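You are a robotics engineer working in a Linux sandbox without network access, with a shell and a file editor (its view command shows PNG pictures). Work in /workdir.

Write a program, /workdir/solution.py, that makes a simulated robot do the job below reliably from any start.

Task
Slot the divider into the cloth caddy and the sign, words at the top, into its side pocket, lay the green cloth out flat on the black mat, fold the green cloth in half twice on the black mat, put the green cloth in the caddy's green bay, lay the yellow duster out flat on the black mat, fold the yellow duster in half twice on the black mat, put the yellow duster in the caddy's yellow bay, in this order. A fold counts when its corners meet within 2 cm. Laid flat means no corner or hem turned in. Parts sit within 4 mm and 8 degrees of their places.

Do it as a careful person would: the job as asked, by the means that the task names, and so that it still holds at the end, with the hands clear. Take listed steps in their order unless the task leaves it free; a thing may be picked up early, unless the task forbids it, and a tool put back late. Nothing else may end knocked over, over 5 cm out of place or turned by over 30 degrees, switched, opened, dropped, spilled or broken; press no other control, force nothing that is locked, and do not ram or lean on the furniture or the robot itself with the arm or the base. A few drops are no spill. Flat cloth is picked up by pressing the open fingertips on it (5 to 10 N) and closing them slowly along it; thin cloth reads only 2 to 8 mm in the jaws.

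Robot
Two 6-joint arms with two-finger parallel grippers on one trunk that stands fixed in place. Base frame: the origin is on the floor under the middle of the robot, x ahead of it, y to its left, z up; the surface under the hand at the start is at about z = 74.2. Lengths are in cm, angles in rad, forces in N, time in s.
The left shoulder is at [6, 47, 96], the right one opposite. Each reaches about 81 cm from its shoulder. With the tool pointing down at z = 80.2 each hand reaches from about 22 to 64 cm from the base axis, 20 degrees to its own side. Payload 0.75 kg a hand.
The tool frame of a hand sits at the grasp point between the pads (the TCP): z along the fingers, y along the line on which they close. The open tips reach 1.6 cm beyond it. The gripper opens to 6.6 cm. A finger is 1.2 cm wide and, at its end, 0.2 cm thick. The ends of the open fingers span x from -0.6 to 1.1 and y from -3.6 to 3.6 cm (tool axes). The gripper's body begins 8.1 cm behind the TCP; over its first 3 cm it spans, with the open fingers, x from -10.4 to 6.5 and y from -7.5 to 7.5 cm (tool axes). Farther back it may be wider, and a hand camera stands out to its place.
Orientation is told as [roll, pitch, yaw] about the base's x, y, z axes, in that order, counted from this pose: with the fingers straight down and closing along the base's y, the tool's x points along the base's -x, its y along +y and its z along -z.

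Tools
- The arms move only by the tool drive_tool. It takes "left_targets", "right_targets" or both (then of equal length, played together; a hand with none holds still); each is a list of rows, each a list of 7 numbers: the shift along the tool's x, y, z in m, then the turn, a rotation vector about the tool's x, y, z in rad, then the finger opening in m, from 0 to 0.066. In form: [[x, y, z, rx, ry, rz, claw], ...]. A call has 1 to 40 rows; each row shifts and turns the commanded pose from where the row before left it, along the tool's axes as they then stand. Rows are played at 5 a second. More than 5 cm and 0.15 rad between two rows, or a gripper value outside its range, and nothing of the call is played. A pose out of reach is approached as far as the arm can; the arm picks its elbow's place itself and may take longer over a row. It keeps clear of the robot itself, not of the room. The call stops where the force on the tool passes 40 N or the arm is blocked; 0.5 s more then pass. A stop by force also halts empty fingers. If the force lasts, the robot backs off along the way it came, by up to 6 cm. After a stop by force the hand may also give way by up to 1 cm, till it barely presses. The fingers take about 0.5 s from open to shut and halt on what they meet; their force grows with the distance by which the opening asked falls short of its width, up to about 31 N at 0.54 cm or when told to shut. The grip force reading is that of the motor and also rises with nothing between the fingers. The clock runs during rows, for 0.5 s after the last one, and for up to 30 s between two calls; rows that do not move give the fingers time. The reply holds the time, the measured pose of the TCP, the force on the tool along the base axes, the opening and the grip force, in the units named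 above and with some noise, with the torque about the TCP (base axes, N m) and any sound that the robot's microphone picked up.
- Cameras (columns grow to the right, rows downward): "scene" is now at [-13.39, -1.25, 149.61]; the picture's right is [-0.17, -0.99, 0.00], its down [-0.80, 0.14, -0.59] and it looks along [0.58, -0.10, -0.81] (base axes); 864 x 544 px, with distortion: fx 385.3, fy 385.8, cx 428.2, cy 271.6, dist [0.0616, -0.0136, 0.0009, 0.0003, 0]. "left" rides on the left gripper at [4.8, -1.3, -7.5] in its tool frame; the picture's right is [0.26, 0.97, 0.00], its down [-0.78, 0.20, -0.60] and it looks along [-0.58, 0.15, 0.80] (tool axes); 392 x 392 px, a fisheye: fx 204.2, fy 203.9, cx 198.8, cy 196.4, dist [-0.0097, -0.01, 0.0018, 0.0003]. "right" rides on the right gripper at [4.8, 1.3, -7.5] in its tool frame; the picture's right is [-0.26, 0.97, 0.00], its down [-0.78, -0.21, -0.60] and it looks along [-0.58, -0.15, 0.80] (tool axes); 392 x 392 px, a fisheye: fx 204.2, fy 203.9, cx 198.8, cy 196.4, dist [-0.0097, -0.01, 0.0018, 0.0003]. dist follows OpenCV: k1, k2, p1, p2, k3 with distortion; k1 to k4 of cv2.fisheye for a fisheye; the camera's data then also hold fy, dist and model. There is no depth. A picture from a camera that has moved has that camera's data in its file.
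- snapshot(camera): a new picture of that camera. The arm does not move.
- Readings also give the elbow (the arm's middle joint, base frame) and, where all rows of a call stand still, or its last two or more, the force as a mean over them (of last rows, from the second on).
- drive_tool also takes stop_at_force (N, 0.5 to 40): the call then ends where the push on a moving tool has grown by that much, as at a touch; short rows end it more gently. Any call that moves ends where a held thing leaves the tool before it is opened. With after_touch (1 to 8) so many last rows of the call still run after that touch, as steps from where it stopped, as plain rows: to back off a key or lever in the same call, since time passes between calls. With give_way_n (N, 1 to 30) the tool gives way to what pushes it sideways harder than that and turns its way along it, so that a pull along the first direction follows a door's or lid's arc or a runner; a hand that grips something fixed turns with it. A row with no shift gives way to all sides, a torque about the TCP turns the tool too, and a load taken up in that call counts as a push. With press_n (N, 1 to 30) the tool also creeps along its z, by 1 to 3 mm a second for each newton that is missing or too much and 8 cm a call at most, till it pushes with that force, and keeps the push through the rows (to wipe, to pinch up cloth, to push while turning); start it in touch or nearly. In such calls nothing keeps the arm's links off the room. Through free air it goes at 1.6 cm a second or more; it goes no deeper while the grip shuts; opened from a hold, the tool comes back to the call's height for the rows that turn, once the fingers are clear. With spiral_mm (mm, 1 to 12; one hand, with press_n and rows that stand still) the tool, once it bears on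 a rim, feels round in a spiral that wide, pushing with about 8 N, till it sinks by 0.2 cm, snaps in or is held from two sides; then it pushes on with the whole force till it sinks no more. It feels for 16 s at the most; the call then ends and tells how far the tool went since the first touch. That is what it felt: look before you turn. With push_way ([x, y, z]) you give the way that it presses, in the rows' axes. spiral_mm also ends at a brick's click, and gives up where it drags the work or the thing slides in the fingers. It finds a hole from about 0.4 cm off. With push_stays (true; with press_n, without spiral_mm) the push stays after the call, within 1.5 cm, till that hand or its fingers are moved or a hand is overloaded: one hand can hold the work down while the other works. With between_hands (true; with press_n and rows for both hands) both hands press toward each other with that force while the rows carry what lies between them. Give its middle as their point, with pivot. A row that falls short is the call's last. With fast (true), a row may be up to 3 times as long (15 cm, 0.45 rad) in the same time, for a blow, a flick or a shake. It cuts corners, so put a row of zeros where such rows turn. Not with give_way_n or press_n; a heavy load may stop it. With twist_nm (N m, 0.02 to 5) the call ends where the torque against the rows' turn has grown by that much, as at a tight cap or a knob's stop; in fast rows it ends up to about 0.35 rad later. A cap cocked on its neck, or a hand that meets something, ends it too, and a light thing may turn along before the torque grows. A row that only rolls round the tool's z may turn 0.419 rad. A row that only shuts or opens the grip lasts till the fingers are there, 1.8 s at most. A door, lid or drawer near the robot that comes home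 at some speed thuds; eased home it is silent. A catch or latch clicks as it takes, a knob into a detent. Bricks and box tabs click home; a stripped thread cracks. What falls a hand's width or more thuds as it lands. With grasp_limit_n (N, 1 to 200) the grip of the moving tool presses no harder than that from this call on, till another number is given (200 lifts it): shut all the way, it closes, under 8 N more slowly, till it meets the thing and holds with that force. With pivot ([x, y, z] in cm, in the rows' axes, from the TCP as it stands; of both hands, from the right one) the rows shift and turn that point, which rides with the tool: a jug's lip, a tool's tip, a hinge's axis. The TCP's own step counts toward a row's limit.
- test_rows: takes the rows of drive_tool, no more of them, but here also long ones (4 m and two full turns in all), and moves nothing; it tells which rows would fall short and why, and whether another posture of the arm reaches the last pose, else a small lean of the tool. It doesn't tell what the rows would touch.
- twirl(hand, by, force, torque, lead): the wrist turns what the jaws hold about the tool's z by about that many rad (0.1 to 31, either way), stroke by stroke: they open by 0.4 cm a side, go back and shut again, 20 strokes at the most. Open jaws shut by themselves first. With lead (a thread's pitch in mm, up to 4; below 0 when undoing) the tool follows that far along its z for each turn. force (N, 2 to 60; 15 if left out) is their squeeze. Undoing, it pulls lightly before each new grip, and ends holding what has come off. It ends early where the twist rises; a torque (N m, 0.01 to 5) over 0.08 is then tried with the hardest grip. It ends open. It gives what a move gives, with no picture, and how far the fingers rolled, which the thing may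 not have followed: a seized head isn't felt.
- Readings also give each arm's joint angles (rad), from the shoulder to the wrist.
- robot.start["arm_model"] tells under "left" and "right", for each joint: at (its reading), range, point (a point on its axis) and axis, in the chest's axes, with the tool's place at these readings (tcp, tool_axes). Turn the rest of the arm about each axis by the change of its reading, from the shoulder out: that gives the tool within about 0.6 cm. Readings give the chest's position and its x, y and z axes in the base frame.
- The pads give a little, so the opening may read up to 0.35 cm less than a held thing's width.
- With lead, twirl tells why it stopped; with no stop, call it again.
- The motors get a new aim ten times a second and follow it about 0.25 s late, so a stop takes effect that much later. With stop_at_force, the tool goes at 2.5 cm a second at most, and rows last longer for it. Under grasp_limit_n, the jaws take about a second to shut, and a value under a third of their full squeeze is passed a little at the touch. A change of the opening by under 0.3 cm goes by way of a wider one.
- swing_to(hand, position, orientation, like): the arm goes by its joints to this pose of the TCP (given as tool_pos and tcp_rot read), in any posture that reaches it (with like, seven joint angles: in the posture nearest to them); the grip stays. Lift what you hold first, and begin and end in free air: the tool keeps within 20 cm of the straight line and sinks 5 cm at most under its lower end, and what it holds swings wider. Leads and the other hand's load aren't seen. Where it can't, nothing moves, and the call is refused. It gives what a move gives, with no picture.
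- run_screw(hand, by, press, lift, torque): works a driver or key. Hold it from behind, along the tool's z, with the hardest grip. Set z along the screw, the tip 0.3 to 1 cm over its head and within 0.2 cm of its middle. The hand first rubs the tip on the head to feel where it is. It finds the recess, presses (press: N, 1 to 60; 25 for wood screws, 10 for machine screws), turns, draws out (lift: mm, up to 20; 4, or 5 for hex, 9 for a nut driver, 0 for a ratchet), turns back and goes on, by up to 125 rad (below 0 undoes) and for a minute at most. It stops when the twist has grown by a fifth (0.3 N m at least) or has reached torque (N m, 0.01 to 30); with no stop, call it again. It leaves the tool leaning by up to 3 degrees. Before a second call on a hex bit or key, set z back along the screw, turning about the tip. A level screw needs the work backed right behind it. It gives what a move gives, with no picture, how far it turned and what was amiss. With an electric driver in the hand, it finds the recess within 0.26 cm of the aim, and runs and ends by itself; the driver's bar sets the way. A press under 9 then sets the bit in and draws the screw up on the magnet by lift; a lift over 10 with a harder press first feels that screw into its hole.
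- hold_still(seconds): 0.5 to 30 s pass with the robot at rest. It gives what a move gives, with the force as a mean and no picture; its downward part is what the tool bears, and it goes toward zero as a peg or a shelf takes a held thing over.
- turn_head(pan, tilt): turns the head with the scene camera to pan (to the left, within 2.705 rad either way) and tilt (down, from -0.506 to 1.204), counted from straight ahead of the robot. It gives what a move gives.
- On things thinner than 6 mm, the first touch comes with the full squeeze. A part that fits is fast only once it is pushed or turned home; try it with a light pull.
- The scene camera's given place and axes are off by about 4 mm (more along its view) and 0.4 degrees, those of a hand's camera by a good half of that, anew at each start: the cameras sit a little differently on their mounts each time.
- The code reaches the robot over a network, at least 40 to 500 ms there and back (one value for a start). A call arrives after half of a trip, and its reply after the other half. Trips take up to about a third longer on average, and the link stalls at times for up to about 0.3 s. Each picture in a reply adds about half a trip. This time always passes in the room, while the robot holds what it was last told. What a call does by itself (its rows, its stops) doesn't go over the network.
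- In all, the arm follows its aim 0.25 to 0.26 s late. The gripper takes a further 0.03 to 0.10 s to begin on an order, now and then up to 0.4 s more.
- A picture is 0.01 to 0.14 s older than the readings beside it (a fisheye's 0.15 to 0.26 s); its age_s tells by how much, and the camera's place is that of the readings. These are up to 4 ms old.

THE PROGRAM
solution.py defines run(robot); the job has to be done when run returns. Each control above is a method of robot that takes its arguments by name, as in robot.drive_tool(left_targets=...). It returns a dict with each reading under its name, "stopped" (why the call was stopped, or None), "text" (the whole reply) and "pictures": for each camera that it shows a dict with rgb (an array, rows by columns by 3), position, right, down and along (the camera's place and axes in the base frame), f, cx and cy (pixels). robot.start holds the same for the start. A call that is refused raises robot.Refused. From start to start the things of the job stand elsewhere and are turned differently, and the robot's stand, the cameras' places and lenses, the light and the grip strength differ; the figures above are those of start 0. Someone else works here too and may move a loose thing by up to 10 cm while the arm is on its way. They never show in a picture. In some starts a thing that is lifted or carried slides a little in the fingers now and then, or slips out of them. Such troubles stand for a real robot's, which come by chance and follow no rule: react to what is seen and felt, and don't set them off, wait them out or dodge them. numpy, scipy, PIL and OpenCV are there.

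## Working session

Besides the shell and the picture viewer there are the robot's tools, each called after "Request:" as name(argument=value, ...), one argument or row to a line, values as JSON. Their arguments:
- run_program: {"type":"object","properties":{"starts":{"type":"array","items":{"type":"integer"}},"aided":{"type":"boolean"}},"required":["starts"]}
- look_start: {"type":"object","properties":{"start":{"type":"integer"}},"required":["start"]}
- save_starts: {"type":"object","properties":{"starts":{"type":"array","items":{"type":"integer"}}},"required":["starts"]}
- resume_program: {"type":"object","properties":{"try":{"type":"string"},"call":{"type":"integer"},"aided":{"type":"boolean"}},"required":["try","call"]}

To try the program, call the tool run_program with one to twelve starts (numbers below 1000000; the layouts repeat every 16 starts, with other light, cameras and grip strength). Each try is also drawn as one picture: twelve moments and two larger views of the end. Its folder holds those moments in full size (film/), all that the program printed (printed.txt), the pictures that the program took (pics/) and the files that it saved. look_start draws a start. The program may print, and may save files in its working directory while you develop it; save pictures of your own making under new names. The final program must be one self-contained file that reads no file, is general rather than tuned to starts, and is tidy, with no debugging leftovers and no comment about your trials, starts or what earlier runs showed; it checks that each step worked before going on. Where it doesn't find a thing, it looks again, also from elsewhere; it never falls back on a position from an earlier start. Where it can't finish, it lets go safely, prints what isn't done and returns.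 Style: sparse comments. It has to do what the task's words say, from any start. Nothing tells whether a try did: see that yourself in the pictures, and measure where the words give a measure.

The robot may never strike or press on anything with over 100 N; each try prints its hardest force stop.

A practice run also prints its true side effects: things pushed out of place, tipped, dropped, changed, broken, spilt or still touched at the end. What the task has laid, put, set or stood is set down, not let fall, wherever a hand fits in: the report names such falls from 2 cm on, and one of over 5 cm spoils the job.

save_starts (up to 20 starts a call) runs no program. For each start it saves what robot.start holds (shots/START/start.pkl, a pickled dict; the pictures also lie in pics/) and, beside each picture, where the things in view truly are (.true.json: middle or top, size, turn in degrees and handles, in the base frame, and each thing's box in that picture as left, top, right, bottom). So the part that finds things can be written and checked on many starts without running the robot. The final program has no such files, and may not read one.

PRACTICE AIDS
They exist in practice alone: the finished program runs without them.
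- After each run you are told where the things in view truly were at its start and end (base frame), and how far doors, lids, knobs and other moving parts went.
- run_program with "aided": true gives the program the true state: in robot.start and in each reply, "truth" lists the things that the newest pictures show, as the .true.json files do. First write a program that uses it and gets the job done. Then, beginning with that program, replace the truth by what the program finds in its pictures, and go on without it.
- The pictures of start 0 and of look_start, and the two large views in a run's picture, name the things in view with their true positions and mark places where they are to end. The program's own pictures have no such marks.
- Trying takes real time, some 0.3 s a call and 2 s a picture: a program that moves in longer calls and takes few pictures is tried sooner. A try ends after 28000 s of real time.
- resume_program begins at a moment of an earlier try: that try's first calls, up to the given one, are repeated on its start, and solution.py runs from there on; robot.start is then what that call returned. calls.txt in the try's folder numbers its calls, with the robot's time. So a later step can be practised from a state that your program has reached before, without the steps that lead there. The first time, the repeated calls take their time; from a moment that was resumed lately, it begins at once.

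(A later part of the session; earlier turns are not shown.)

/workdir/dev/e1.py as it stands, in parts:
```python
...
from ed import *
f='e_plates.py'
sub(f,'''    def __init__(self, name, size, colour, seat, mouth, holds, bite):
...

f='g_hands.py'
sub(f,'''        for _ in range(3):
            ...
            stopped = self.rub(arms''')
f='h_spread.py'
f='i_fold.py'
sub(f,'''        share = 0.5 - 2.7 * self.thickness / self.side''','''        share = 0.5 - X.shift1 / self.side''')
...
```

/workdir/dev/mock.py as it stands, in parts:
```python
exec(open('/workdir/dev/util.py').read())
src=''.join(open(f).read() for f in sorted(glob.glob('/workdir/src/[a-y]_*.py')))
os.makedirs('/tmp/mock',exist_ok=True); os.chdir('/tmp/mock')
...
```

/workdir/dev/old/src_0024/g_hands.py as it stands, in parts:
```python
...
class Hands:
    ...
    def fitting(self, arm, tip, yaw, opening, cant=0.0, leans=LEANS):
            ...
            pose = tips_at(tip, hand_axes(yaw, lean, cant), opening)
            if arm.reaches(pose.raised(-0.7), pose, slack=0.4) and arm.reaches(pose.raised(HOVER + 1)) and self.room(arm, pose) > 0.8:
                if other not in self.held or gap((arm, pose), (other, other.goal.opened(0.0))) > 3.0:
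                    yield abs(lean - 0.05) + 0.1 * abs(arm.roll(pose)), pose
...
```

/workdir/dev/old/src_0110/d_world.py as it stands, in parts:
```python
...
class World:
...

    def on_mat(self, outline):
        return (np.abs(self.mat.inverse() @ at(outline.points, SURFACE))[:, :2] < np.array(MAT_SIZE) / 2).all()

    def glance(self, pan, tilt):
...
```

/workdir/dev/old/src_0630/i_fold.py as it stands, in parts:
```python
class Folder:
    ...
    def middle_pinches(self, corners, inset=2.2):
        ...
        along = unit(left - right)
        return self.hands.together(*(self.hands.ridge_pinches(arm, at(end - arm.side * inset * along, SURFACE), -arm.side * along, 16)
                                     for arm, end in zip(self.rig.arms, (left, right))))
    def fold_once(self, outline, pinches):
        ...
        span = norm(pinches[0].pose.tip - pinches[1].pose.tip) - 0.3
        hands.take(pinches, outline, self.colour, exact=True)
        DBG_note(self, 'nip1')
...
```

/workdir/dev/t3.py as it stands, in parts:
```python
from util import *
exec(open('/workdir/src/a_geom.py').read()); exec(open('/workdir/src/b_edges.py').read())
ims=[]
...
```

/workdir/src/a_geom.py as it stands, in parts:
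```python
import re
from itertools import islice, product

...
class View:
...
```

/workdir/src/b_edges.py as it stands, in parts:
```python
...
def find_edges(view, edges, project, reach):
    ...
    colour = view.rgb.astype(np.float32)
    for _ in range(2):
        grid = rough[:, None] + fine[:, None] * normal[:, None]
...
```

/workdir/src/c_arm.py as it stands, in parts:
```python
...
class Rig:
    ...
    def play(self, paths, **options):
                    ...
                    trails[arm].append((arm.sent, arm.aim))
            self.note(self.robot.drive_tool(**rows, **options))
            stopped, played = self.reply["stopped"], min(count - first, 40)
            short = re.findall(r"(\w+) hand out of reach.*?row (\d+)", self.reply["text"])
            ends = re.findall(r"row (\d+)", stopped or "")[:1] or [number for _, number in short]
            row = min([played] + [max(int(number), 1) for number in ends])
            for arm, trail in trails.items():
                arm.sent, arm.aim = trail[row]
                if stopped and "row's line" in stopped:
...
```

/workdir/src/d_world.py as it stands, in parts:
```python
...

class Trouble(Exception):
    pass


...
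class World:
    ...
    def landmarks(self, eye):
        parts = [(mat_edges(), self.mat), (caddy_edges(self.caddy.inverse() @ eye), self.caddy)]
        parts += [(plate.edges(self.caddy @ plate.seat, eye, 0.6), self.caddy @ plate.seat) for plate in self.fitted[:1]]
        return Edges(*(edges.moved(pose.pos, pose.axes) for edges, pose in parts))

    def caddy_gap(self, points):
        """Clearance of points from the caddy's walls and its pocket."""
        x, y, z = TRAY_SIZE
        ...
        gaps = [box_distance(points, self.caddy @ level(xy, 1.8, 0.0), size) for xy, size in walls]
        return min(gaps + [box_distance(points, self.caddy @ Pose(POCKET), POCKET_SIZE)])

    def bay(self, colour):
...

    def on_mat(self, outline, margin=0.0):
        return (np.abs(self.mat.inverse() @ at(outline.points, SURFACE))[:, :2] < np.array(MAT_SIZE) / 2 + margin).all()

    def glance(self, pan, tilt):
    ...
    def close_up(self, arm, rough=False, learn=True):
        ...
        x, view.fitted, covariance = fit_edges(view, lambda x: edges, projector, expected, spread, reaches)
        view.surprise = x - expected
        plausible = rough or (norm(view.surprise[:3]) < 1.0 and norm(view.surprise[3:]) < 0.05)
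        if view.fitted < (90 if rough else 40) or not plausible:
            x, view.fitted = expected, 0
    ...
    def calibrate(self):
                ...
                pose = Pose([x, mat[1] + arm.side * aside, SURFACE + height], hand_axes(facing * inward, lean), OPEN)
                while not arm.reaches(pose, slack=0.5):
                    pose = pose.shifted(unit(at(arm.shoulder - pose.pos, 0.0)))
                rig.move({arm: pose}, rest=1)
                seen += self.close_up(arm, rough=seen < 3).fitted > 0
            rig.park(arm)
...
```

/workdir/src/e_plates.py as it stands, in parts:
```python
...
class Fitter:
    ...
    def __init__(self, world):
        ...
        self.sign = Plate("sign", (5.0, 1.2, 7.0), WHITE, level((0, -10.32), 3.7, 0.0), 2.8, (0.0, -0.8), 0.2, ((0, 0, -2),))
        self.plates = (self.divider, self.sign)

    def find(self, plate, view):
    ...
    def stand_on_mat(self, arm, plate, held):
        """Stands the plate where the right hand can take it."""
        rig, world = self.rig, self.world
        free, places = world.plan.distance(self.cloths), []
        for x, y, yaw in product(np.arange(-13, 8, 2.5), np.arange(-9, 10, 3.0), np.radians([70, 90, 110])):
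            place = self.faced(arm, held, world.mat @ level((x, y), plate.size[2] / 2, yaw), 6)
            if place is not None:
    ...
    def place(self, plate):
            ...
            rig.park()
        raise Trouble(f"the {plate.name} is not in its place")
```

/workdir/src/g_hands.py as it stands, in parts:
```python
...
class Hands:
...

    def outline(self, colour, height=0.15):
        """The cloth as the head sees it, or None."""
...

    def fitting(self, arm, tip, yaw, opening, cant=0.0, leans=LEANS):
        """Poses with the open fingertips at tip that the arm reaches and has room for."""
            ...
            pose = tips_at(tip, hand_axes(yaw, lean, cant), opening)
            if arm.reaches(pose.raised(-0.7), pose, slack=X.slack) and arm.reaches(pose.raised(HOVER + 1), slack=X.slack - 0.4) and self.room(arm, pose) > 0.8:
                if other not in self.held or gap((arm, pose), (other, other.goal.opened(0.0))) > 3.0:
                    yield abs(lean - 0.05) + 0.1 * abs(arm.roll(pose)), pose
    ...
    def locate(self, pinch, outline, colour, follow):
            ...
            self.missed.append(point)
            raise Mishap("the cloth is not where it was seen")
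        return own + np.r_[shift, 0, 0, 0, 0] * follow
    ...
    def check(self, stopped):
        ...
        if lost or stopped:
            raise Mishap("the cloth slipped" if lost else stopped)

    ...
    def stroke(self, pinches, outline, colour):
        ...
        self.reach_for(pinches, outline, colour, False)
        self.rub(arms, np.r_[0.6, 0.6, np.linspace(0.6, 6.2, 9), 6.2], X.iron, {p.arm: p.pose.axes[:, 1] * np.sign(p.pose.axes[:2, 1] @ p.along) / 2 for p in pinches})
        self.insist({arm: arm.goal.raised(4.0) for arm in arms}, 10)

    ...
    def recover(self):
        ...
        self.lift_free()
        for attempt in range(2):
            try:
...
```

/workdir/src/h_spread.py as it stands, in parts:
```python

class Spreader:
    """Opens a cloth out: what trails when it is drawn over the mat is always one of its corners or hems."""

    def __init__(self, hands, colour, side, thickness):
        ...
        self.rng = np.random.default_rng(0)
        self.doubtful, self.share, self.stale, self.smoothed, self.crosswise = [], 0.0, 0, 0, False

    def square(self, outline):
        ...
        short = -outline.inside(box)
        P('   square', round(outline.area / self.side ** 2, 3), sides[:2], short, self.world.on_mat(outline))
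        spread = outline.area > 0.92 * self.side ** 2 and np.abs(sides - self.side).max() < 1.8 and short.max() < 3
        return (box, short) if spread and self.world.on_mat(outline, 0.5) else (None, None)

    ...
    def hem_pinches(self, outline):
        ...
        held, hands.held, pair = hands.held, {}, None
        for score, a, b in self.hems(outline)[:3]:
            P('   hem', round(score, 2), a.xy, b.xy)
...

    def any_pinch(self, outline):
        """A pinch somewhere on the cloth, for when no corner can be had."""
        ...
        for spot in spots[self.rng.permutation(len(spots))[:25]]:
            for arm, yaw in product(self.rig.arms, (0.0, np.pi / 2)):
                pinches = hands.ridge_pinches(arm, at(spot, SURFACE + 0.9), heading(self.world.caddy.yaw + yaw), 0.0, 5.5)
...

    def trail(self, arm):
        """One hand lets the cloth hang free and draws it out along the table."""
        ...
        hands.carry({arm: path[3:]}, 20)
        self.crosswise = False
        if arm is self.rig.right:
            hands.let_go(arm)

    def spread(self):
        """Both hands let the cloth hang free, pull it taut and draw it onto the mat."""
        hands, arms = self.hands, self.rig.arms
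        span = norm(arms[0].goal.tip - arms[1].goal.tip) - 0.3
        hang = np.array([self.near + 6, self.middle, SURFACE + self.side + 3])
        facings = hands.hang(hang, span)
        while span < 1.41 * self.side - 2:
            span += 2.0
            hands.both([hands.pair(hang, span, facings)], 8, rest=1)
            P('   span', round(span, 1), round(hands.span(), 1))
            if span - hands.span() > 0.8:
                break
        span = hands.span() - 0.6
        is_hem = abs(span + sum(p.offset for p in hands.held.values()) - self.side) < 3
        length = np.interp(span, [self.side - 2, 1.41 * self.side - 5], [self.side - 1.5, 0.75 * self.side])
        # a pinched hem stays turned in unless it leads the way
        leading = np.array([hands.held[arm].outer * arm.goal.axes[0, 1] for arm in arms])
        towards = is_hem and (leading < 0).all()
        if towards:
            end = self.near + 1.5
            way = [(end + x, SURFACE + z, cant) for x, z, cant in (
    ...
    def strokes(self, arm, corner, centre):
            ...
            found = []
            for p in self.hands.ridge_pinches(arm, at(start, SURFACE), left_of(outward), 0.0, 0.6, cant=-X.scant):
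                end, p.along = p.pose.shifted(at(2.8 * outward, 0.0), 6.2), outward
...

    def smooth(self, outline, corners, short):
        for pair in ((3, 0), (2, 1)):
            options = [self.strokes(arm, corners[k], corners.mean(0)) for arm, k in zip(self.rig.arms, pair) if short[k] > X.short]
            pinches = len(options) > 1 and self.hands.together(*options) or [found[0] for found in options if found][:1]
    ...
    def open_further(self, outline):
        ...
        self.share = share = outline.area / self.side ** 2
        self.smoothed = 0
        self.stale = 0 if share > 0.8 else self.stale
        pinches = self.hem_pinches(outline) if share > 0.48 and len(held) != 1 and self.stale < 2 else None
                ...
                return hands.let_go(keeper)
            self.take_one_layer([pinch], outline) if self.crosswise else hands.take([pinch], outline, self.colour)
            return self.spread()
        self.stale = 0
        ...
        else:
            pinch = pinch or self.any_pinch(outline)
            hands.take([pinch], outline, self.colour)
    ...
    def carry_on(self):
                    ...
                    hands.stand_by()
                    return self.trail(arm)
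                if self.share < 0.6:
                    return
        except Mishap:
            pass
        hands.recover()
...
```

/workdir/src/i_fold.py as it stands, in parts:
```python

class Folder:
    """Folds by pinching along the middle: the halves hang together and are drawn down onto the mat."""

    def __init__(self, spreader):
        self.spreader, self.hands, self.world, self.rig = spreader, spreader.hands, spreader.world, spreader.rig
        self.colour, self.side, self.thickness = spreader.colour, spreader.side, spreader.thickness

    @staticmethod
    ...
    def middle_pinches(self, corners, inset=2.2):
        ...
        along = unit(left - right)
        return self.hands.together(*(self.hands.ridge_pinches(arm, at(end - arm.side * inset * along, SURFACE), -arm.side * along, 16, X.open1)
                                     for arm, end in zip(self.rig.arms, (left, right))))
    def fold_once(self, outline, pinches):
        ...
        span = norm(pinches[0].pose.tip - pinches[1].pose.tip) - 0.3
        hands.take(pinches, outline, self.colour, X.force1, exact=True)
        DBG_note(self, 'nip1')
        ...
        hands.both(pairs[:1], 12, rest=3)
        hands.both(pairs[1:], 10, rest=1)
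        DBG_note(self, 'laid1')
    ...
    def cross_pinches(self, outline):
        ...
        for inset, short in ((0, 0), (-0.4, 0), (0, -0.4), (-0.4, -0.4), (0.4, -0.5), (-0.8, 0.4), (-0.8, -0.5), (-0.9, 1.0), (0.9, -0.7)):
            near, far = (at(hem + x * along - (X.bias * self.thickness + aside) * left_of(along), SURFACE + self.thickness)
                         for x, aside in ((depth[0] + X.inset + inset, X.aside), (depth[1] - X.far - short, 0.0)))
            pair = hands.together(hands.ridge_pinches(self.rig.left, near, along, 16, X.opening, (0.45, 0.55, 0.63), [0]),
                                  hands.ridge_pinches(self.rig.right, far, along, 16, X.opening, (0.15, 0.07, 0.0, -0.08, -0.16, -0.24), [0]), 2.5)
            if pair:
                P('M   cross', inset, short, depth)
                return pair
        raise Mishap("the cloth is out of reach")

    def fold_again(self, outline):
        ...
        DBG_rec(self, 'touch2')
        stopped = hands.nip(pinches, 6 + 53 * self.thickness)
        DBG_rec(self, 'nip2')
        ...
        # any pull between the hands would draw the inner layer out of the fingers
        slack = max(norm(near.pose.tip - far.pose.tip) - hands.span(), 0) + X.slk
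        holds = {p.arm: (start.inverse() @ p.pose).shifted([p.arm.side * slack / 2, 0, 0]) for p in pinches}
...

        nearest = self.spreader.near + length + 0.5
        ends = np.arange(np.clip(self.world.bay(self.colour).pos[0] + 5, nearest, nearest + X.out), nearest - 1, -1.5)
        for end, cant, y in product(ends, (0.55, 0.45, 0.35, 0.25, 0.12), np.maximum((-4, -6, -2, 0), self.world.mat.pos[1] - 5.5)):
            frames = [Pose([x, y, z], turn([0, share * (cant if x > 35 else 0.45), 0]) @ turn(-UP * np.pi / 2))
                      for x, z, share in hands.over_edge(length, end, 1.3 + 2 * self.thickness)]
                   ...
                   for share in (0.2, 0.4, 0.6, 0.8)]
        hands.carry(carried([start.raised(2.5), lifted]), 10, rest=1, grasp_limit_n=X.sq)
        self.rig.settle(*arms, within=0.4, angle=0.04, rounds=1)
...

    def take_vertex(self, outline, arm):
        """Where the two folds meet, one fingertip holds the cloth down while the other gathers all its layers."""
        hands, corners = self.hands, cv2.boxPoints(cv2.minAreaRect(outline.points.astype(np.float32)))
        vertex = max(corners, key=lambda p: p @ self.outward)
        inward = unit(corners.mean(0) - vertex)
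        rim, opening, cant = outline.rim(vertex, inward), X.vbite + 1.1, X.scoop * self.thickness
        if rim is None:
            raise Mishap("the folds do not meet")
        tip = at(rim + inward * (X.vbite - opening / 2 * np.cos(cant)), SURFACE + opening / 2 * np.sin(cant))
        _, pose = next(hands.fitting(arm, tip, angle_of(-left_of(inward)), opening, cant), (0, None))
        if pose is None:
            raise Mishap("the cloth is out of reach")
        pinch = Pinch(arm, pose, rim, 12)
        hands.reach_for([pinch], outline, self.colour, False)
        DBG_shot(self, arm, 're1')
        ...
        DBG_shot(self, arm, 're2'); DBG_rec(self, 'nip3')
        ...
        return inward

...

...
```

```bash
cd /workdir && cat > /tmp/edit1.py <<'EOF'
import re,sys
sys.path.insert(0,'/workdir/dev')
from ed import sub, between

# ---- strip development output
for name in ('e_plates.py','g_hands.py','h_spread.py','i_fold.py'):
    p='/workdir/src/'+name
    L=[l for l in open(p).read().split('\n') if not re.match(r'\s*(P\(|DBG_|measure\()',l)]
    open(p,'w').write('\n'.join(L))

# ---- a, c
sub('a_geom.py','import re\nfrom itertools','"""Fits the divider and the sign into the caddy, then lays out, folds and stows both cloths. Lengths are in cm."""\nimport re\nfrom functools import partial\nfrom itertools')
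sub('c_arm.py','''            self.note(self.robot.drive_tool(**rows, **options))
''','''            try:
                self.note(self.robot.drive_tool(**rows, **options))
            except self.robot.Refused as refusal:
                for arm, trail in trails.items():
                    arm.sent, arm.aim = trail[0]
                return f"refused: {refusal}"
''')

# ---- d
sub('d_world.py','''class Trouble(Exception):
    pass
''','''class Trouble(Exception):
    """The job cannot go on."""
''')
sub('d_world.py','''        parts += [(plate.edges(self.caddy @ plate.seat, eye, 0.6), self.caddy @ plate.seat) for plate in self.fitted[:1]]
''','''        parts += [(plate.edges(self.caddy @ plate.seat, eye, 0.6), self.caddy @ plate.seat)
                  for plate in self.fitted if plate.colour == RED]
''')
sub('d_world.py',"""from the caddy's walls and its pocket.""","""from the caddy's walls, its pocket and what has been fitted.""")
sub('d_world.py','''        return min(gaps + [box_distance(points, self.caddy @ Pose(POCKET), POCKET_SIZE)])
''','''        gaps += [plate.distance(points, self.caddy @ plate.seat) for plate in self.fitted]
        return min(gaps + [box_distance(points, self.caddy @ Pose(POCKET), POCKET_SIZE)])
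''')
sub('d_world.py','''    def on_mat(self, outline, margin=0.0):
        return (np.abs(self.mat.inverse() @ at(outline.points, SURFACE))[:, :2] < np.array(MAT_SIZE) / 2 + margin).all()
''','''    def on_mat(self, outline):
        return (np.abs(self.mat.inverse() @ at(outline.points, SURFACE))[:, :2] < np.array(MAT_SIZE) / 2 + 0.5).all()
''')
sub('d_world.py','''        view.surprise = x - expected
        plausible = rough or (norm(view.surprise[:3]) < 1.0 and norm(view.surprise[3:]) < 0.05)
''','''        plausible = rough or (norm((x - expected)[:3]) < 1.0 and norm((x - expected)[3:]) < 0.05)
''')
sub('d_world.py','''                while not arm.reaches(pose, slack=0.5):
                    pose = pose.shifted(unit(at(arm.shoulder - pose.pos, 0.0)))
                rig.move({arm: pose}, rest=1)
''','''                nearer = [pose.shifted(step * unit(at(arm.shoulder - pose.pos, 0.0))) for step in range(25)]
                rig.move({arm: next((p for p in nearer if arm.reaches(p, slack=0.5)), pose)}, rest=1)
''')

# ---- e
sub('e_plates.py','''        self.plates = (self.divider, self.sign)
''','''        self.plates, self.cloths = (self.divider, self.sign), None
''')
sub('e_plates.py','''        rig, world = self.rig, self.world
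        for attempt in range(9):
''','''        rig, world = self.rig, self.world
        world.fitted = [other for other in world.fitted if other is not plate]
        for attempt in range(9):
''')
sub('e_plates.py','''        raise Trouble(f"the {plate.name} is not in its place")
''','''        raise Trouble(f"the {plate.name} is not in its place")

    def strayed(self, plate, view):
        """Whether the plate shows somewhere else than in its place."""
        pose = None if self.seated(plate, view) else self.find(plate, view)
        return pose is not None and plate.distance((self.world.caddy @ plate.seat).pos[None], pose) > 2.5

    def restore(self, view):
        """Puts back a plate that has come out of its place; tells whether there was one."""
        for plate in self.world.fitted:
            if self.strayed(plate, view):
                self.rig.park()
                if self.strayed(plate, self.world.overview()):
                    print(f"{plate.name}: it has come out and is put back")
                    self.place(plate)
                    return True
        return False
''')

# ---- g
between('g_hands.py','    def outline(self, colour, height=0.15):','    def fitting(self','''    def watch(self):
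        """The head's picture, with the free hands out of the way."""
        self.stand_by()
        view = self.world.overview()
        self.world.track_caddy(view)
        return view

    def outline(self, view, colour, height):
        """The cloth in an overview, or None."""
        world, plan = self.world, self.world.plan
        label = plan.fill(rectangle(world.bay(colour), LABEL_SIZE, 0.8))
        mask = (self.seen(view, colour, plan, SURFACE + height) > 0.45) & ~label
        for blob in blobs(morph(mask, cv2.MORPH_CLOSE, 1), 700):
            if world.table[blob].mean() > 0.4:
                return Outline(plan, ndi.binary_fill_holes(blob), SURFACE + height)
        return None

    @staticmethod
    def apart(arm, view, colour):
        """How far the cloth is from a hand's fingertips, across the view."""
        tip = arm.pose.tip
        pixels = np.sort(np.linalg.norm(np.argwhere(view.classes == colour)[:, ::-1] - view.project(tip), axis=1))
        return pixels[10] * norm(tip - view.pos) / view.focal[0] if len(pixels) > 10 else np.inf

    def snagged(self, view, colour):
        """The open hand on whose fingertip the cloth has caught, or None."""
        for arm in self.rig.arms:
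            if arm not in self.held and self.apart(arm, view, colour) < 3:
                self.insist({arm: arm.goal.raised(12)}, 15, rest=2)
                if self.apart(arm, self.world.overview(), colour) < 3:
                    return arm
        return None

    def find(self, view, colour, height=0.15):
        """The cloth's outline; the head looks around if the view does not show it."""
        empty = [arm for arm in self.held if self.apart(arm, view, colour) > 9]
        outline = self.outline(view, colour, height)
        if empty or self.held and outline is None:
            self.let_go(*empty)
            raise Mishap("it does not show at the fingers")
        if outline is None:
            self.rig.park()
            for pan, tilt in ((0.0, 0.0), (0.45, 0.0), (-0.45, 0.0), (0.0, 0.25)):
                self.world.glance(pan, tilt)
                outline = outline or self.outline(self.world.overview(), colour, height)
            self.world.glance(0.0, 0.0)
        if outline is None:
            raise Trouble("the cloth is nowhere in sight")
        return outline

    def room(self, arm, pose):
        """Clearance of a hand from the caddy, the wall and the robot."""
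        world, points = self.world, pose @ arm.body(pose.grip)
        return min(world.caddy_gap(points), world.mat.pos[0] + 30 - points[:, 0].max(), box_distance(points, DECK, DECK_SIZE))

''')
sub('g_hands.py','''            if arm.reaches(pose.raised(-0.7), pose, slack=X.slack) and arm.reaches(pose.raised(HOVER + 1), slack=X.slack - 0.4) and self.room(arm, pose) > 0.8:
''','''            if arm.reaches(pose.raised(-0.7), pose, slack=0.4) and arm.reaches(pose.raised(HOVER + 1)) and self.room(arm, pose) > 0.8:
''')
sub('g_hands.py','''        self.rub(arms, np.r_[0.6, 0.6, np.linspace(0.6, 6.2, 9), 6.2], X.iron, {p.arm: p.pose.axes[:, 1] * np.sign(p.pose.axes[:2, 1] @ p.along) / 2 for p in pinches})
''','''        shifts = {p.arm: p.pose.axes[:, 1] * np.sign(p.pose.axes[:2, 1] @ p.along) / 2 for p in pinches}
        self.rub(arms, np.r_[0.6, 0.6, np.linspace(0.6, 6.2, 9), 6.2], 11, shifts)
''')
sub('g_hands.py','raise Mishap("the cloth is not where it was seen")','raise Mishap("it is not where it was seen")')
sub('g_hands.py','raise Mishap("the cloth slipped" if lost else stopped)','raise Mishap("it slipped" if lost else stopped)')
sub('g_hands.py','for attempt in range(2):','for _ in range(2):')

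# ---- h
sub('h_spread.py','self.world.on_mat(outline, 0.5)','self.world.on_mat(outline)')
sub('h_spread.py','for score, a, b in self.hems(outline)[:3]:','for _, a, b in self.hems(outline)[:3]:')
sub('h_spread.py','def any_pinch(self, outline):','def any_pinch(self, outline, arms):')
sub('h_spread.py','for arm, yaw in product(self.rig.arms, (0.0, np.pi / 2)):','for arm, yaw in product(arms, (0.0, np.pi / 2)):')
sub('h_spread.py','raise Mishap("the cloth is out of reach")','raise Mishap("it is out of reach")')
sub('h_spread.py','self.any_pinch(outline)','self.any_pinch(outline, rig.arms)')
sub('h_spread.py','    def trail(self, arm):','    def draw_out(self, arm):')
sub('h_spread.py','''        self.crosswise = False
        if arm is self.rig.right:
            hands.let_go(arm)
''','''        self.crosswise = False

    def trail(self, arm):
        self.draw_out(arm)
        if arm is self.rig.right:
            self.hands.let_go(arm)

    def unhook(self, arm):
        """Frees a cloth that has caught on a fingertip: the other hand holds it down while that one rises."""
        hands, other, x, y = self.hands, self.rig.other(arm), self.near + 7.5, self.world.mat.pos[1]
        hands.held[arm] = Pinch(arm, arm.goal, arm.goal.tip[:2], 0.0)
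        try:
            if other not in hands.held:
                self.draw_out(arm)
                outline, hold = hands.find(hands.watch(), self.colour), arm.goal.tip[:2]
                pinch = self.tip_pinch(other, outline, lambda xy: norm(xy - hold), hold) or self.any_pinch(outline, [other])
                hands.take([pinch], outline, self.colour)
            hands.carry({other: other.reaching(np.array([x, y, SURFACE + 3]), other.goal.facing, 0.1),
                         arm: arm.reaching(np.array([x, y + 22 * arm.side, SURFACE + 40]), -arm.side * 1.0)}, 15, rest=2)
        finally:
            hands.held.pop(arm, None)
        hands.stand_by()
        self.trail(other)
''')
sub('h_spread.py','cant=-X.scant','cant=-0.08')
sub('h_spread.py','if short[k] > X.short]','if short[k] > BLUNT]')
sub('h_spread.py','def smooth(self, outline, corners, short):\n','def smooth(self, outline, corners, short):\n        self.smoothed = True\n')
sub('h_spread.py','        self.smoothed = 0\n','        self.smoothed = False\n')
sub('h_spread.py','[], 0.0, 0, 0, False','[], 0.0, 0, False, False')
between('h_spread.py','        if corners is not None:\n            if short.max() > X.short',None,'''        if corners is not None and short.max() > BLUNT and not self.smoothed:
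            self.smooth(outline, corners, short)
        elif corners is not None and short.max() < TURNED_IN:
            self.smoothed = False
            return corners
        else:
            self.open_further(outline)
        return None
''')
sub('h_spread.py','\n\nclass Spreader:','\n\nBLUNT, TURNED_IN = 1.3, 2.0\n\n\nclass Spreader:')
sub('h_spread.py','''            self.take_one_layer([pinch], outline) if self.crosswise else hands.take([pinch], outline, self.colour)
''','''            if self.crosswise:
                self.take_one_layer([pinch], outline)
            else:
                hands.take([pinch], outline, self.colour)
''')
sub('h_spread.py','''                    return self.trail(arm)
                if self.share < 0.6:
                    return
''','''                    self.trail(arm)
                    return
                if self.share < 0.6:
                    return
''')

# ---- i
sub('i_fold.py','''

class Folder:''','''

MOST_LOOKS, STRICT_LOOKS = 110, 30
VERTEX_BITE = 3.6


class Folder:''')
sub('i_fold.py','''    def __init__(self, spreader):
        self.spreader, self.hands, self.world, self.rig = spreader, spreader.hands, spreader.world, spreader.rig
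        self.colour, self.side, self.thickness = spreader.colour, spreader.side, spreader.thickness
''','''    def __init__(self, name, spreader, fitter):
        self.name, self.spreader, self.fitter = name, spreader, fitter
        self.hands, self.world, self.rig = spreader.hands, spreader.world, spreader.rig
        self.colour, self.side, self.thickness = spreader.colour, spreader.side, spreader.thickness
        self.folds, self.retries, self.lenience = 0, 0, 0.0
''')
sub('i_fold.py','-arm.side * along, 16, X.open1)','-arm.side * along, 16)')
sub('i_fold.py','self.colour, X.force1, exact=True)','self.colour, exact=True)')
sub('i_fold.py','''            near, far = (at(hem + x * along - (X.bias * self.thickness + aside) * left_of(along), SURFACE + self.thickness)
                         for x, aside in ((depth[0] + X.inset + inset, X.aside), (depth[1] - X.far - short, 0.0)))
            pair = hands.together(hands.ridge_pinches(self.rig.left, near, along, 16, X.opening, (0.45, 0.55, 0.63), [0]),
                                  hands.ridge_pinches(self.rig.right, far, along, 16, X.opening, (0.15, 0.07, 0.0, -0.08, -0.16, -0.24), [0]), 2.5)
''','''            near, far = (at(hem + x * along - aside * self.thickness * left_of(along), SURFACE + self.thickness)
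                         for x, aside in ((depth[0] + 1.0 + 3.3 * self.thickness + inset, 2.8), (depth[1] - 2.0 - short, 2.1)))
            pair = hands.together(hands.ridge_pinches(self.rig.left, near, along, 16, 6.4, (0.45, 0.55, 0.63), [0]),
                                  hands.ridge_pinches(self.rig.right, far, along, 16, 6.4, (0.15, 0.07, 0.0, -0.08, -0.16, -0.24), [0]), 2.5)
''')
sub('i_fold.py','''                return pair
        raise Mishap("the cloth is out of reach")''','''                return pair
        raise Mishap("it is out of reach")''')
sub('i_fold.py','hands.nip(pinches, 6 + 53 * self.thickness)','hands.nip(pinches, 22)')
sub('i_fold.py','hands.span(), 0) + X.slk','hands.span(), 0) + 0.6')
sub('i_fold.py','''        ends = np.arange(np.clip(self.world.bay(self.colour).pos[0] + 5, nearest, nearest + X.out), nearest - 1, -1.5)
        for end, cant, y in product(ends, (0.55, 0.45, 0.35, 0.25, 0.12), np.maximum((-4, -6, -2, 0), self.world.mat.pos[1] - 5.5)):
''','''        for cant, y in product((0.55, 0.45, 0.35, 0.25, 0.12), np.maximum((-4, -6, -2, 0), self.world.mat.pos[1] - 5.5)):
''')
sub('i_fold.py','nearest = self.spreader.near + length + 0.5','end = self.spreader.near + length + 0.5')
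sub('i_fold.py',', 10, rest=1, grasp_limit_n=X.sq)',', 10, rest=1)')
between('i_fold.py','    def take_vertex(self',None,'''    def take_vertex(self, outline, arm):
        """Where the two folds meet, one fingertip holds the cloth down while the other gathers all its layers."""
        hands, corners = self.hands, cv2.boxPoints(cv2.minAreaRect(outline.points.astype(np.float32)))
        vertex = max(corners, key=lambda p: p @ heading(-np.pi / 4))
        inward = unit(corners.mean(0) - vertex)
        rim, opening, cant = outline.rim(vertex, inward), VERTEX_BITE + 1.1, 0.9 * self.thickness
        if rim is None:
            raise Mishap("the folds do not meet")
        tip = at(rim + inward * (VERTEX_BITE - opening / 2 * np.cos(cant)), SURFACE + opening / 2 * np.sin(cant))
        _, pose = next(hands.fitting(arm, tip, angle_of(-left_of(inward)), opening, cant), (0, None))
        if pose is None:
            raise Mishap("it is out of reach")
        pinch = Pinch(arm, pose, rim, 12)
        hands.reach_for([pinch], outline, self.colour, False)
        hands.grasped([pinch], hands.nip([pinch], 5, {arm: at(-inward * np.cos(cant), np.sin(cant)) / 2}))
        return inward

    def way_into_bay(self, outline, arm):
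        """Poses along the bay's diagonal, as far to the right as the cloth and the hand have room."""
        length, end = self.side / np.sqrt(2) - VERTEX_BITE, VERTEX_BITE - 10.3
        way = ((18, 10, 0.2), (11, 9, 0.4), (end + 0.55 * length, 6.3, 0.4), (end + 0.2 * length, 5, 0.24),
               (end, 1.3 + 2 * self.thickness, 0.08))
        for aside in np.linspace(max(BAY_SIZE - 1.2 - self.sides(outline)[1], 0), 0, 5):
            diagonal = self.world.bay(self.colour) @ level((0, -aside), 0.0, np.pi / 4)
            path = [arm.reaching(diagonal @ [0, y, z], diagonal.yaw, 0.15, cant, 0.0) for y, z, cant in way]
            if self.hands.room(arm, path[-1]) > 0.8:
                break
        return path, diagonal.axes[:, 1]

    def stow(self, outline):
        """Draws the cloth over a corner of its bay's rim and down into the bay."""
        hands, arm = self.hands, self.rig.right
        inward = self.take_vertex(outline, arm)
        path, trailing = self.way_into_bay(outline, arm)
        lifted = arm.reaching(at(arm.goal.tip[:2] + 3 * inward, SURFACE + 10), arm.goal.facing, 0.1, 0.0, 0.0)
        hands.carry({arm: [lifted, path[0]]}, 10, rest=3)
        hands.carry({arm: path[1:]}, 8, rest=1)
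        self.release([arm], under=-trailing)

    @staticmethod
    def sides(outline):
        return sorted(cv2.minAreaRect(outline.points.astype(np.float32))[1])

    def folded(self, outline):
        """Whether the outline is roughly that of the cloth with its folds."""
        (short, long), half = self.sides(outline), self.side / 2
        if self.folds == 1:
            return half - 1 < short < half + 2.2 and abs(long - self.side) < 1.5 and outline.area > 0.88 * short * long
        return half - 1 < short and long < half + 3 and outline.area > 0.85 * short * long

    def excess(self, outline):
        """By how much the outline exceeds that of the folded cloth with its corners together."""
        (short, long), thickness = self.sides(outline), self.thickness
        if self.folds == 1:
            gaps = 1 - thickness / 3 - outline.area / (short * long)
            return max(short - (self.side / 2 + 7 * thickness - 0.35), 15 * gaps, abs(long - self.side) - 1.0)
        return short + long - (self.side + 9.3 * thickness - 0.45)

    def neat(self, outline):
        excess, allowed = self.excess(outline), self.lenience * self.folds / 2
        if excess > 0:
            verdict = "it is made again" if excess > allowed else "its corners may be more than 2 cm apart"
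            print(f"{self.name}: fold {self.folds} is {excess:.1f} cm too wide; {verdict}")
        return excess <= allowed

    def from_above(self, xy, z):
        """The cloth around xy as the right hand sees it, or None."""
        hands, arm = self.hands, self.rig.right
        turns = (hand_axes(arm.bearing(xy), lean) for lean in np.arange(-0.15, 0.8, 0.1))
        poses = [Pose(at(xy, z) - axes @ [2.3, 1.3, 20.5], axes, OPEN) for axes in turns]
        hands.hover({arm: next(filter(arm.reaches, poses), poses[-1])})
        view, plan = self.world.close_up(arm, learn=False), Plan(xy - 19, xy + 19, 0.25)
        found = blobs(morph(hands.seen(view, self.colour, plan, z) > 0.45, cv2.MORPH_CLOSE, 1), 700)
        return Outline(plan, ndi.binary_fill_holes(found[0]), z) if found else None

    def stowed(self, lenience):
        bay = self.world.bay(self.colour)
        outline = self.from_above(bay.pos[:2], bay.pos[2] + 3 * self.thickness)
        if outline is None or self.excess(outline) > lenience + 1.6 or not self.folded(outline):
            return False
        return np.abs(bay.inverse() @ at(outline.points, 0.0))[:, :2].max() < BAY_SIZE / 2 + 0.6 + lenience / 4

    def start_over(self, reason=None):
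        self.folds = self.retries = 0
        if reason:
            print(f"{self.name}: {reason}; it is laid out again")

    def judge(self, outline):
        """Goes back to the step that the cloth's outline calls for."""
        if self.folds == 2 and not self.folded(outline):
            self.folds, self.retries = 1, self.retries + 1
        if self.folds and (self.retries > 2 or not self.folded(outline) or not self.world.on_mat(outline)):
            self.start_over("it does not lie folded on the mat")
        elif self.folds == 1 and not self.neat(outline):
            self.start_over()

    def finish(self, outline):
        """Stows the cloth if its folds are neat; tells whether it then lies in its bay."""
        outline = self.from_above(outline.centre, SURFACE + 3 * self.thickness) or outline
        if not self.neat(outline):
            self.start_over()
            return False
        self.retries += 1
        self.stow(outline)
        if self.stowed(self.lenience):
            return True
        self.start_over("it does not lie folded in its bay")
        return False

    def advance(self):
        """Looks and takes the next step; tells whether that was the last one."""
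        hands, spreader = self.hands, self.spreader
        view = hands.watch()
        snagged = hands.snagged(view, self.colour)
        if snagged:
            self.start_over("it has caught on a finger")
            spreader.unhook(snagged)
            return False
        if not hands.held and self.fitter.restore(view):
            return False
        outline = hands.find(view, self.colour, 0.15 + self.folds * self.thickness)
        self.judge(outline)
        if self.folds == 2:
            return self.finish(outline)
        if self.folds == 1:
            self.folds = 2
            self.fold_again(outline)
        elif (corners := spreader.work_on(outline)) is not None:
            if pinches := self.middle_pinches(corners):
                self.folds = 1
                self.fold_once(outline, pinches)
            else:
                spreader.open_further(outline)
        return False

    def work(self):
        """Lays the cloth out, folds it twice and stows it; each step is checked, and a poor one is made again."""
        self.start_over()
        for looks in range(MOST_LOOKS):
            self.lenience = 0.03 * max(looks - STRICT_LOOKS, 0)
            try:
                if self.advance():
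                    return
            except Mishap as mishap:
                print(f"{self.name}: {mishap}")
                if self.folds:
                    self.hands.recover()
                else:
                    self.spreader.carry_on()
        raise Trouble(f"the {self.name} could not be folded and stowed")
''')

open('/workdir/src/z_run.py','w').write('''

CLOTH_SIDE = 28.0
CLOTHS = (("green cloth", GREEN, 0.3), ("yellow duster", YELLOW, 0.15))


class Job:
    """The steps in their order; those that remain are not done yet."""

    def __init__(self, robot):
        self.rig = Rig(robot)
        self.world = World(self.rig)
        self.fitter, self.hands, self.folders = Fitter(self.world), Hands(self.world), []
        self.steps = [(f"fit the {plate.name}", partial(self.fitter.place, plate)) for plate in self.fitter.plates]
        self.steps += [(f"lay out, fold and stow the {cloth[0]}", partial(self.put_away, *cloth)) for cloth in CLOTHS]
        self.steps += [("check that everything has stayed in its place", self.review)]

    def put_away(self, name, colour, thickness):
        self.folders.append(Folder(name, Spreader(self.hands, colour, CLOTH_SIDE, thickness), self.fitter))
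        self.folders[-1].work()

    def review(self):
        """Makes good what a later step has disturbed."""
        for folder in self.folders[:-1]:
            if not folder.stowed(folder.lenience + 2):
                print(f"{folder.name}: it has been disturbed and is put away again")
                folder.work()
        self.rig.park()
        for _ in self.fitter.plates:
            self.fitter.restore(self.world.overview())

    def work(self):
        self.rig.park()
        self.world.survey()
        self.world.calibrate()
        while self.steps:
            name, step = self.steps[0]
            step()
            del self.steps[0]
            print(f"Done: {name}")

    def let_go(self):
        """Sets down whatever the hands hold."""
        if self.hands.held:
            self.hands.recover()
        for arm in self.rig.arms:
            if arm.aim.grip == 0 and arm.width > 0.5:
                self.rig.move({arm: arm.goal.raised(SURFACE - arm.goal.tip[2])}, 2.5, stop_at_force=6)
                self.rig.grip({arm: OPEN}, 4)


def run(robot):
    job = Job(robot)
    try:
        job.work()
    except Exception as trouble:
        print(f"Stopped: {trouble!r}")
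        for name, _ in job.steps:
            print(f"Not done: {name}")
        job.let_go()
    job.rig.park()
''')
EOF
python /tmp/edit1.py && cat src/[a-z]_*.py > /tmp/tidy.py && python -m py_compile /tmp/tidy.py && python dev/lint.py /tmp/tidy.py; grep -n 'X\.\|DBG\|ROBOT\|P(\|TOP' /tmp/tidy.py; python --version; wc -l /tmp/tidy.py; sed -n '/def insert/,/def misplaced/p' src/e_plates.py; cat dev/mock.py; grep -n "own_corners" runs/089_start113/*.txt | head -3 | cut -c1-400; ls runs/089_start113 | grep -v '^d[0-9]\|^h[0-9]\|^ck'
```

```text
Python 3.13.15
2231 /tmp/tidy.py
    def insert(self, plate, held):
        """Gives the plate's pose in the hand if it is still there."""
        rig, arm, world = self.rig, self.rig.right, self.world
        seat, depth = self.seat_for(plate, held), plate.mouth - TRAY_FLOOR
        if seat is None:
            return held
        in_caddy, aside = world.caddy.inverse() @ seat, Pose([0, -5 * (plate is self.sign), depth + 2.2])
        self.carry(arm, plate, held, holding_at(world.caddy @ aside @ in_caddy, held))
        for attempt in range(4):
            before = world.caddy
            world.track_caddy(world.overview())
            if world.caddy is not before:
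                rig.move({arm: holding_at(world.caddy @ aside @ in_caddy, held)}, 8)
            seat, (held, view) = world.caddy @ in_caddy, self.in_hand(arm, plate, held)
            if held is None or not arm.reaches(*(holding_at(seat.raised(z), held) for z in (0, depth + 1.6))):
                return held
            target = holding_at(seat, held).twisted(view.tool.twist_to(arm.pose))
            rig.move({arm: [target.raised(depth + 1.6), target.raised(depth + 0.7)]}, (6, 3))
            rig.settle(arm, within=0.08, angle=0.007, rounds=6, weights=(1, 1, 0.2))
            if not self.holding(arm):
                return None
            rig.move({arm: target.raised(depth - 1.2)}, 2.5, stop_at_force=7)
            if attempt > 1 and arm.pose.pos[2] - target.pos[2] > depth - 0.7:
                rig.press({arm: [arm.aim] * 4}, 5, spiral_mm=3)
            if attempt < 2 or 0.15 < arm.pose.pos[2] - target.pos[2] < depth - 0.7:
                rig.press({arm: [arm.aim] * 14}, 7)
            held, view = self.in_hand(arm, plate, held)
            if held is None:
                return None
            if self.misplaced(plate, view.tool @ held, seat) < 0.8 or attempt and arm.pose.pos[2] - target.pos[2] < depth - 1.1:
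                rig.grip({arm: 2.4}, 4)
                rig.move({arm: arm.goal.raised(7)}, 10)
                return None
            rise = target.pos[2] + depth + 2.2 - arm.goal.pos[2]
            rig.move({arm: [arm.goal.raised(rise), holding_at(world.caddy @ aside @ in_caddy, held)]}, 6)
        return self.in_hand(arm, plate, held)[0]

    @staticmethod
    def misplaced(plate, pose, seat):
exec(open('/workdir/dev/util.py').read())
src=''.join(open(f).read() for f in sorted(glob.glob('/workdir/src/[a-y]_*.py')))
os.makedirs('/tmp/mock',exist_ok=True); os.chdir('/tmp/mock')
exec(src+open('/workdir/dev/dbg.py').read())
def P(*a): print(*a)
class FR: n=0; time=0; truth={}
ROBOT[0]=FR
for k in ('DBG_look','DBG_note','DBG_shot','DBG_aim','DBG_hand','DBG_rec','measure'): globals()[k]=lambda *a,**k:None
def load(run):
    f=sorted(glob.glob(f'/workdir/runs/{run}/ck*.pkl'))[0]
    sp,n,tr=_Un(open(f,'rb')).load(); w=sp.world
    w.edge=w.plan.xy[w.table & (np.abs(w.plan.xy[..., 1]) < 15), 0].min(); w.gaze=(0,.9)
    fit=Fitter(w); w.fitted=list(fit.plates); return w
def fake_play(self,paths,**k):
    h=H[0]; worst={}
    n=max(len(p) for p in paths.values())
    for i in range(n):
        for a,p in paths.items():
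            a.aim=a.sent=a.read=p[min(i,len(p)-1)]; a.width=max(a.aim.grip,0.9)
            worst[a.name+' slack']=min(worst.get(a.name+' slack',99),a.slack(a.aim)); worst[a.name+' room']=min(worst.get(a.name+' room',99),h.room(a,a.goal.opened(a.aim.grip)))
            worst[a.name+' z']=min(worst.get(a.name+' z',99),(a.goal@a.body(a.aim.grip))[:,2].min()-SURFACE+1)
        worst['gap']=min(worst.get('gap',99),gap(*((a,a.goal.opened(a.aim.grip)) for a in self.arms))-1.5)
    bad={k:round(v,1) for k,v in worst.items() if v<0.3}
    if bad: print('   BAD',n,bad,[a.goal.tip for a in paths],[s.function for s in __import__('inspect').stack()[2:5]])
    FR.time+=n*.2+.5
Rig.play=fake_play
Hands.locate=lambda *a:np.zeros(6)
H=[None]
def shape(w,c,size,yaw=0,z=0.15):
    return Outline(w.plan,w.plan.fill(rectangle(level(c,0,yaw),size)),SURFACE+z)
calls.txt
film
film.png
log.txt
pics
printed.txt
rec.jsonl
solution.py
```

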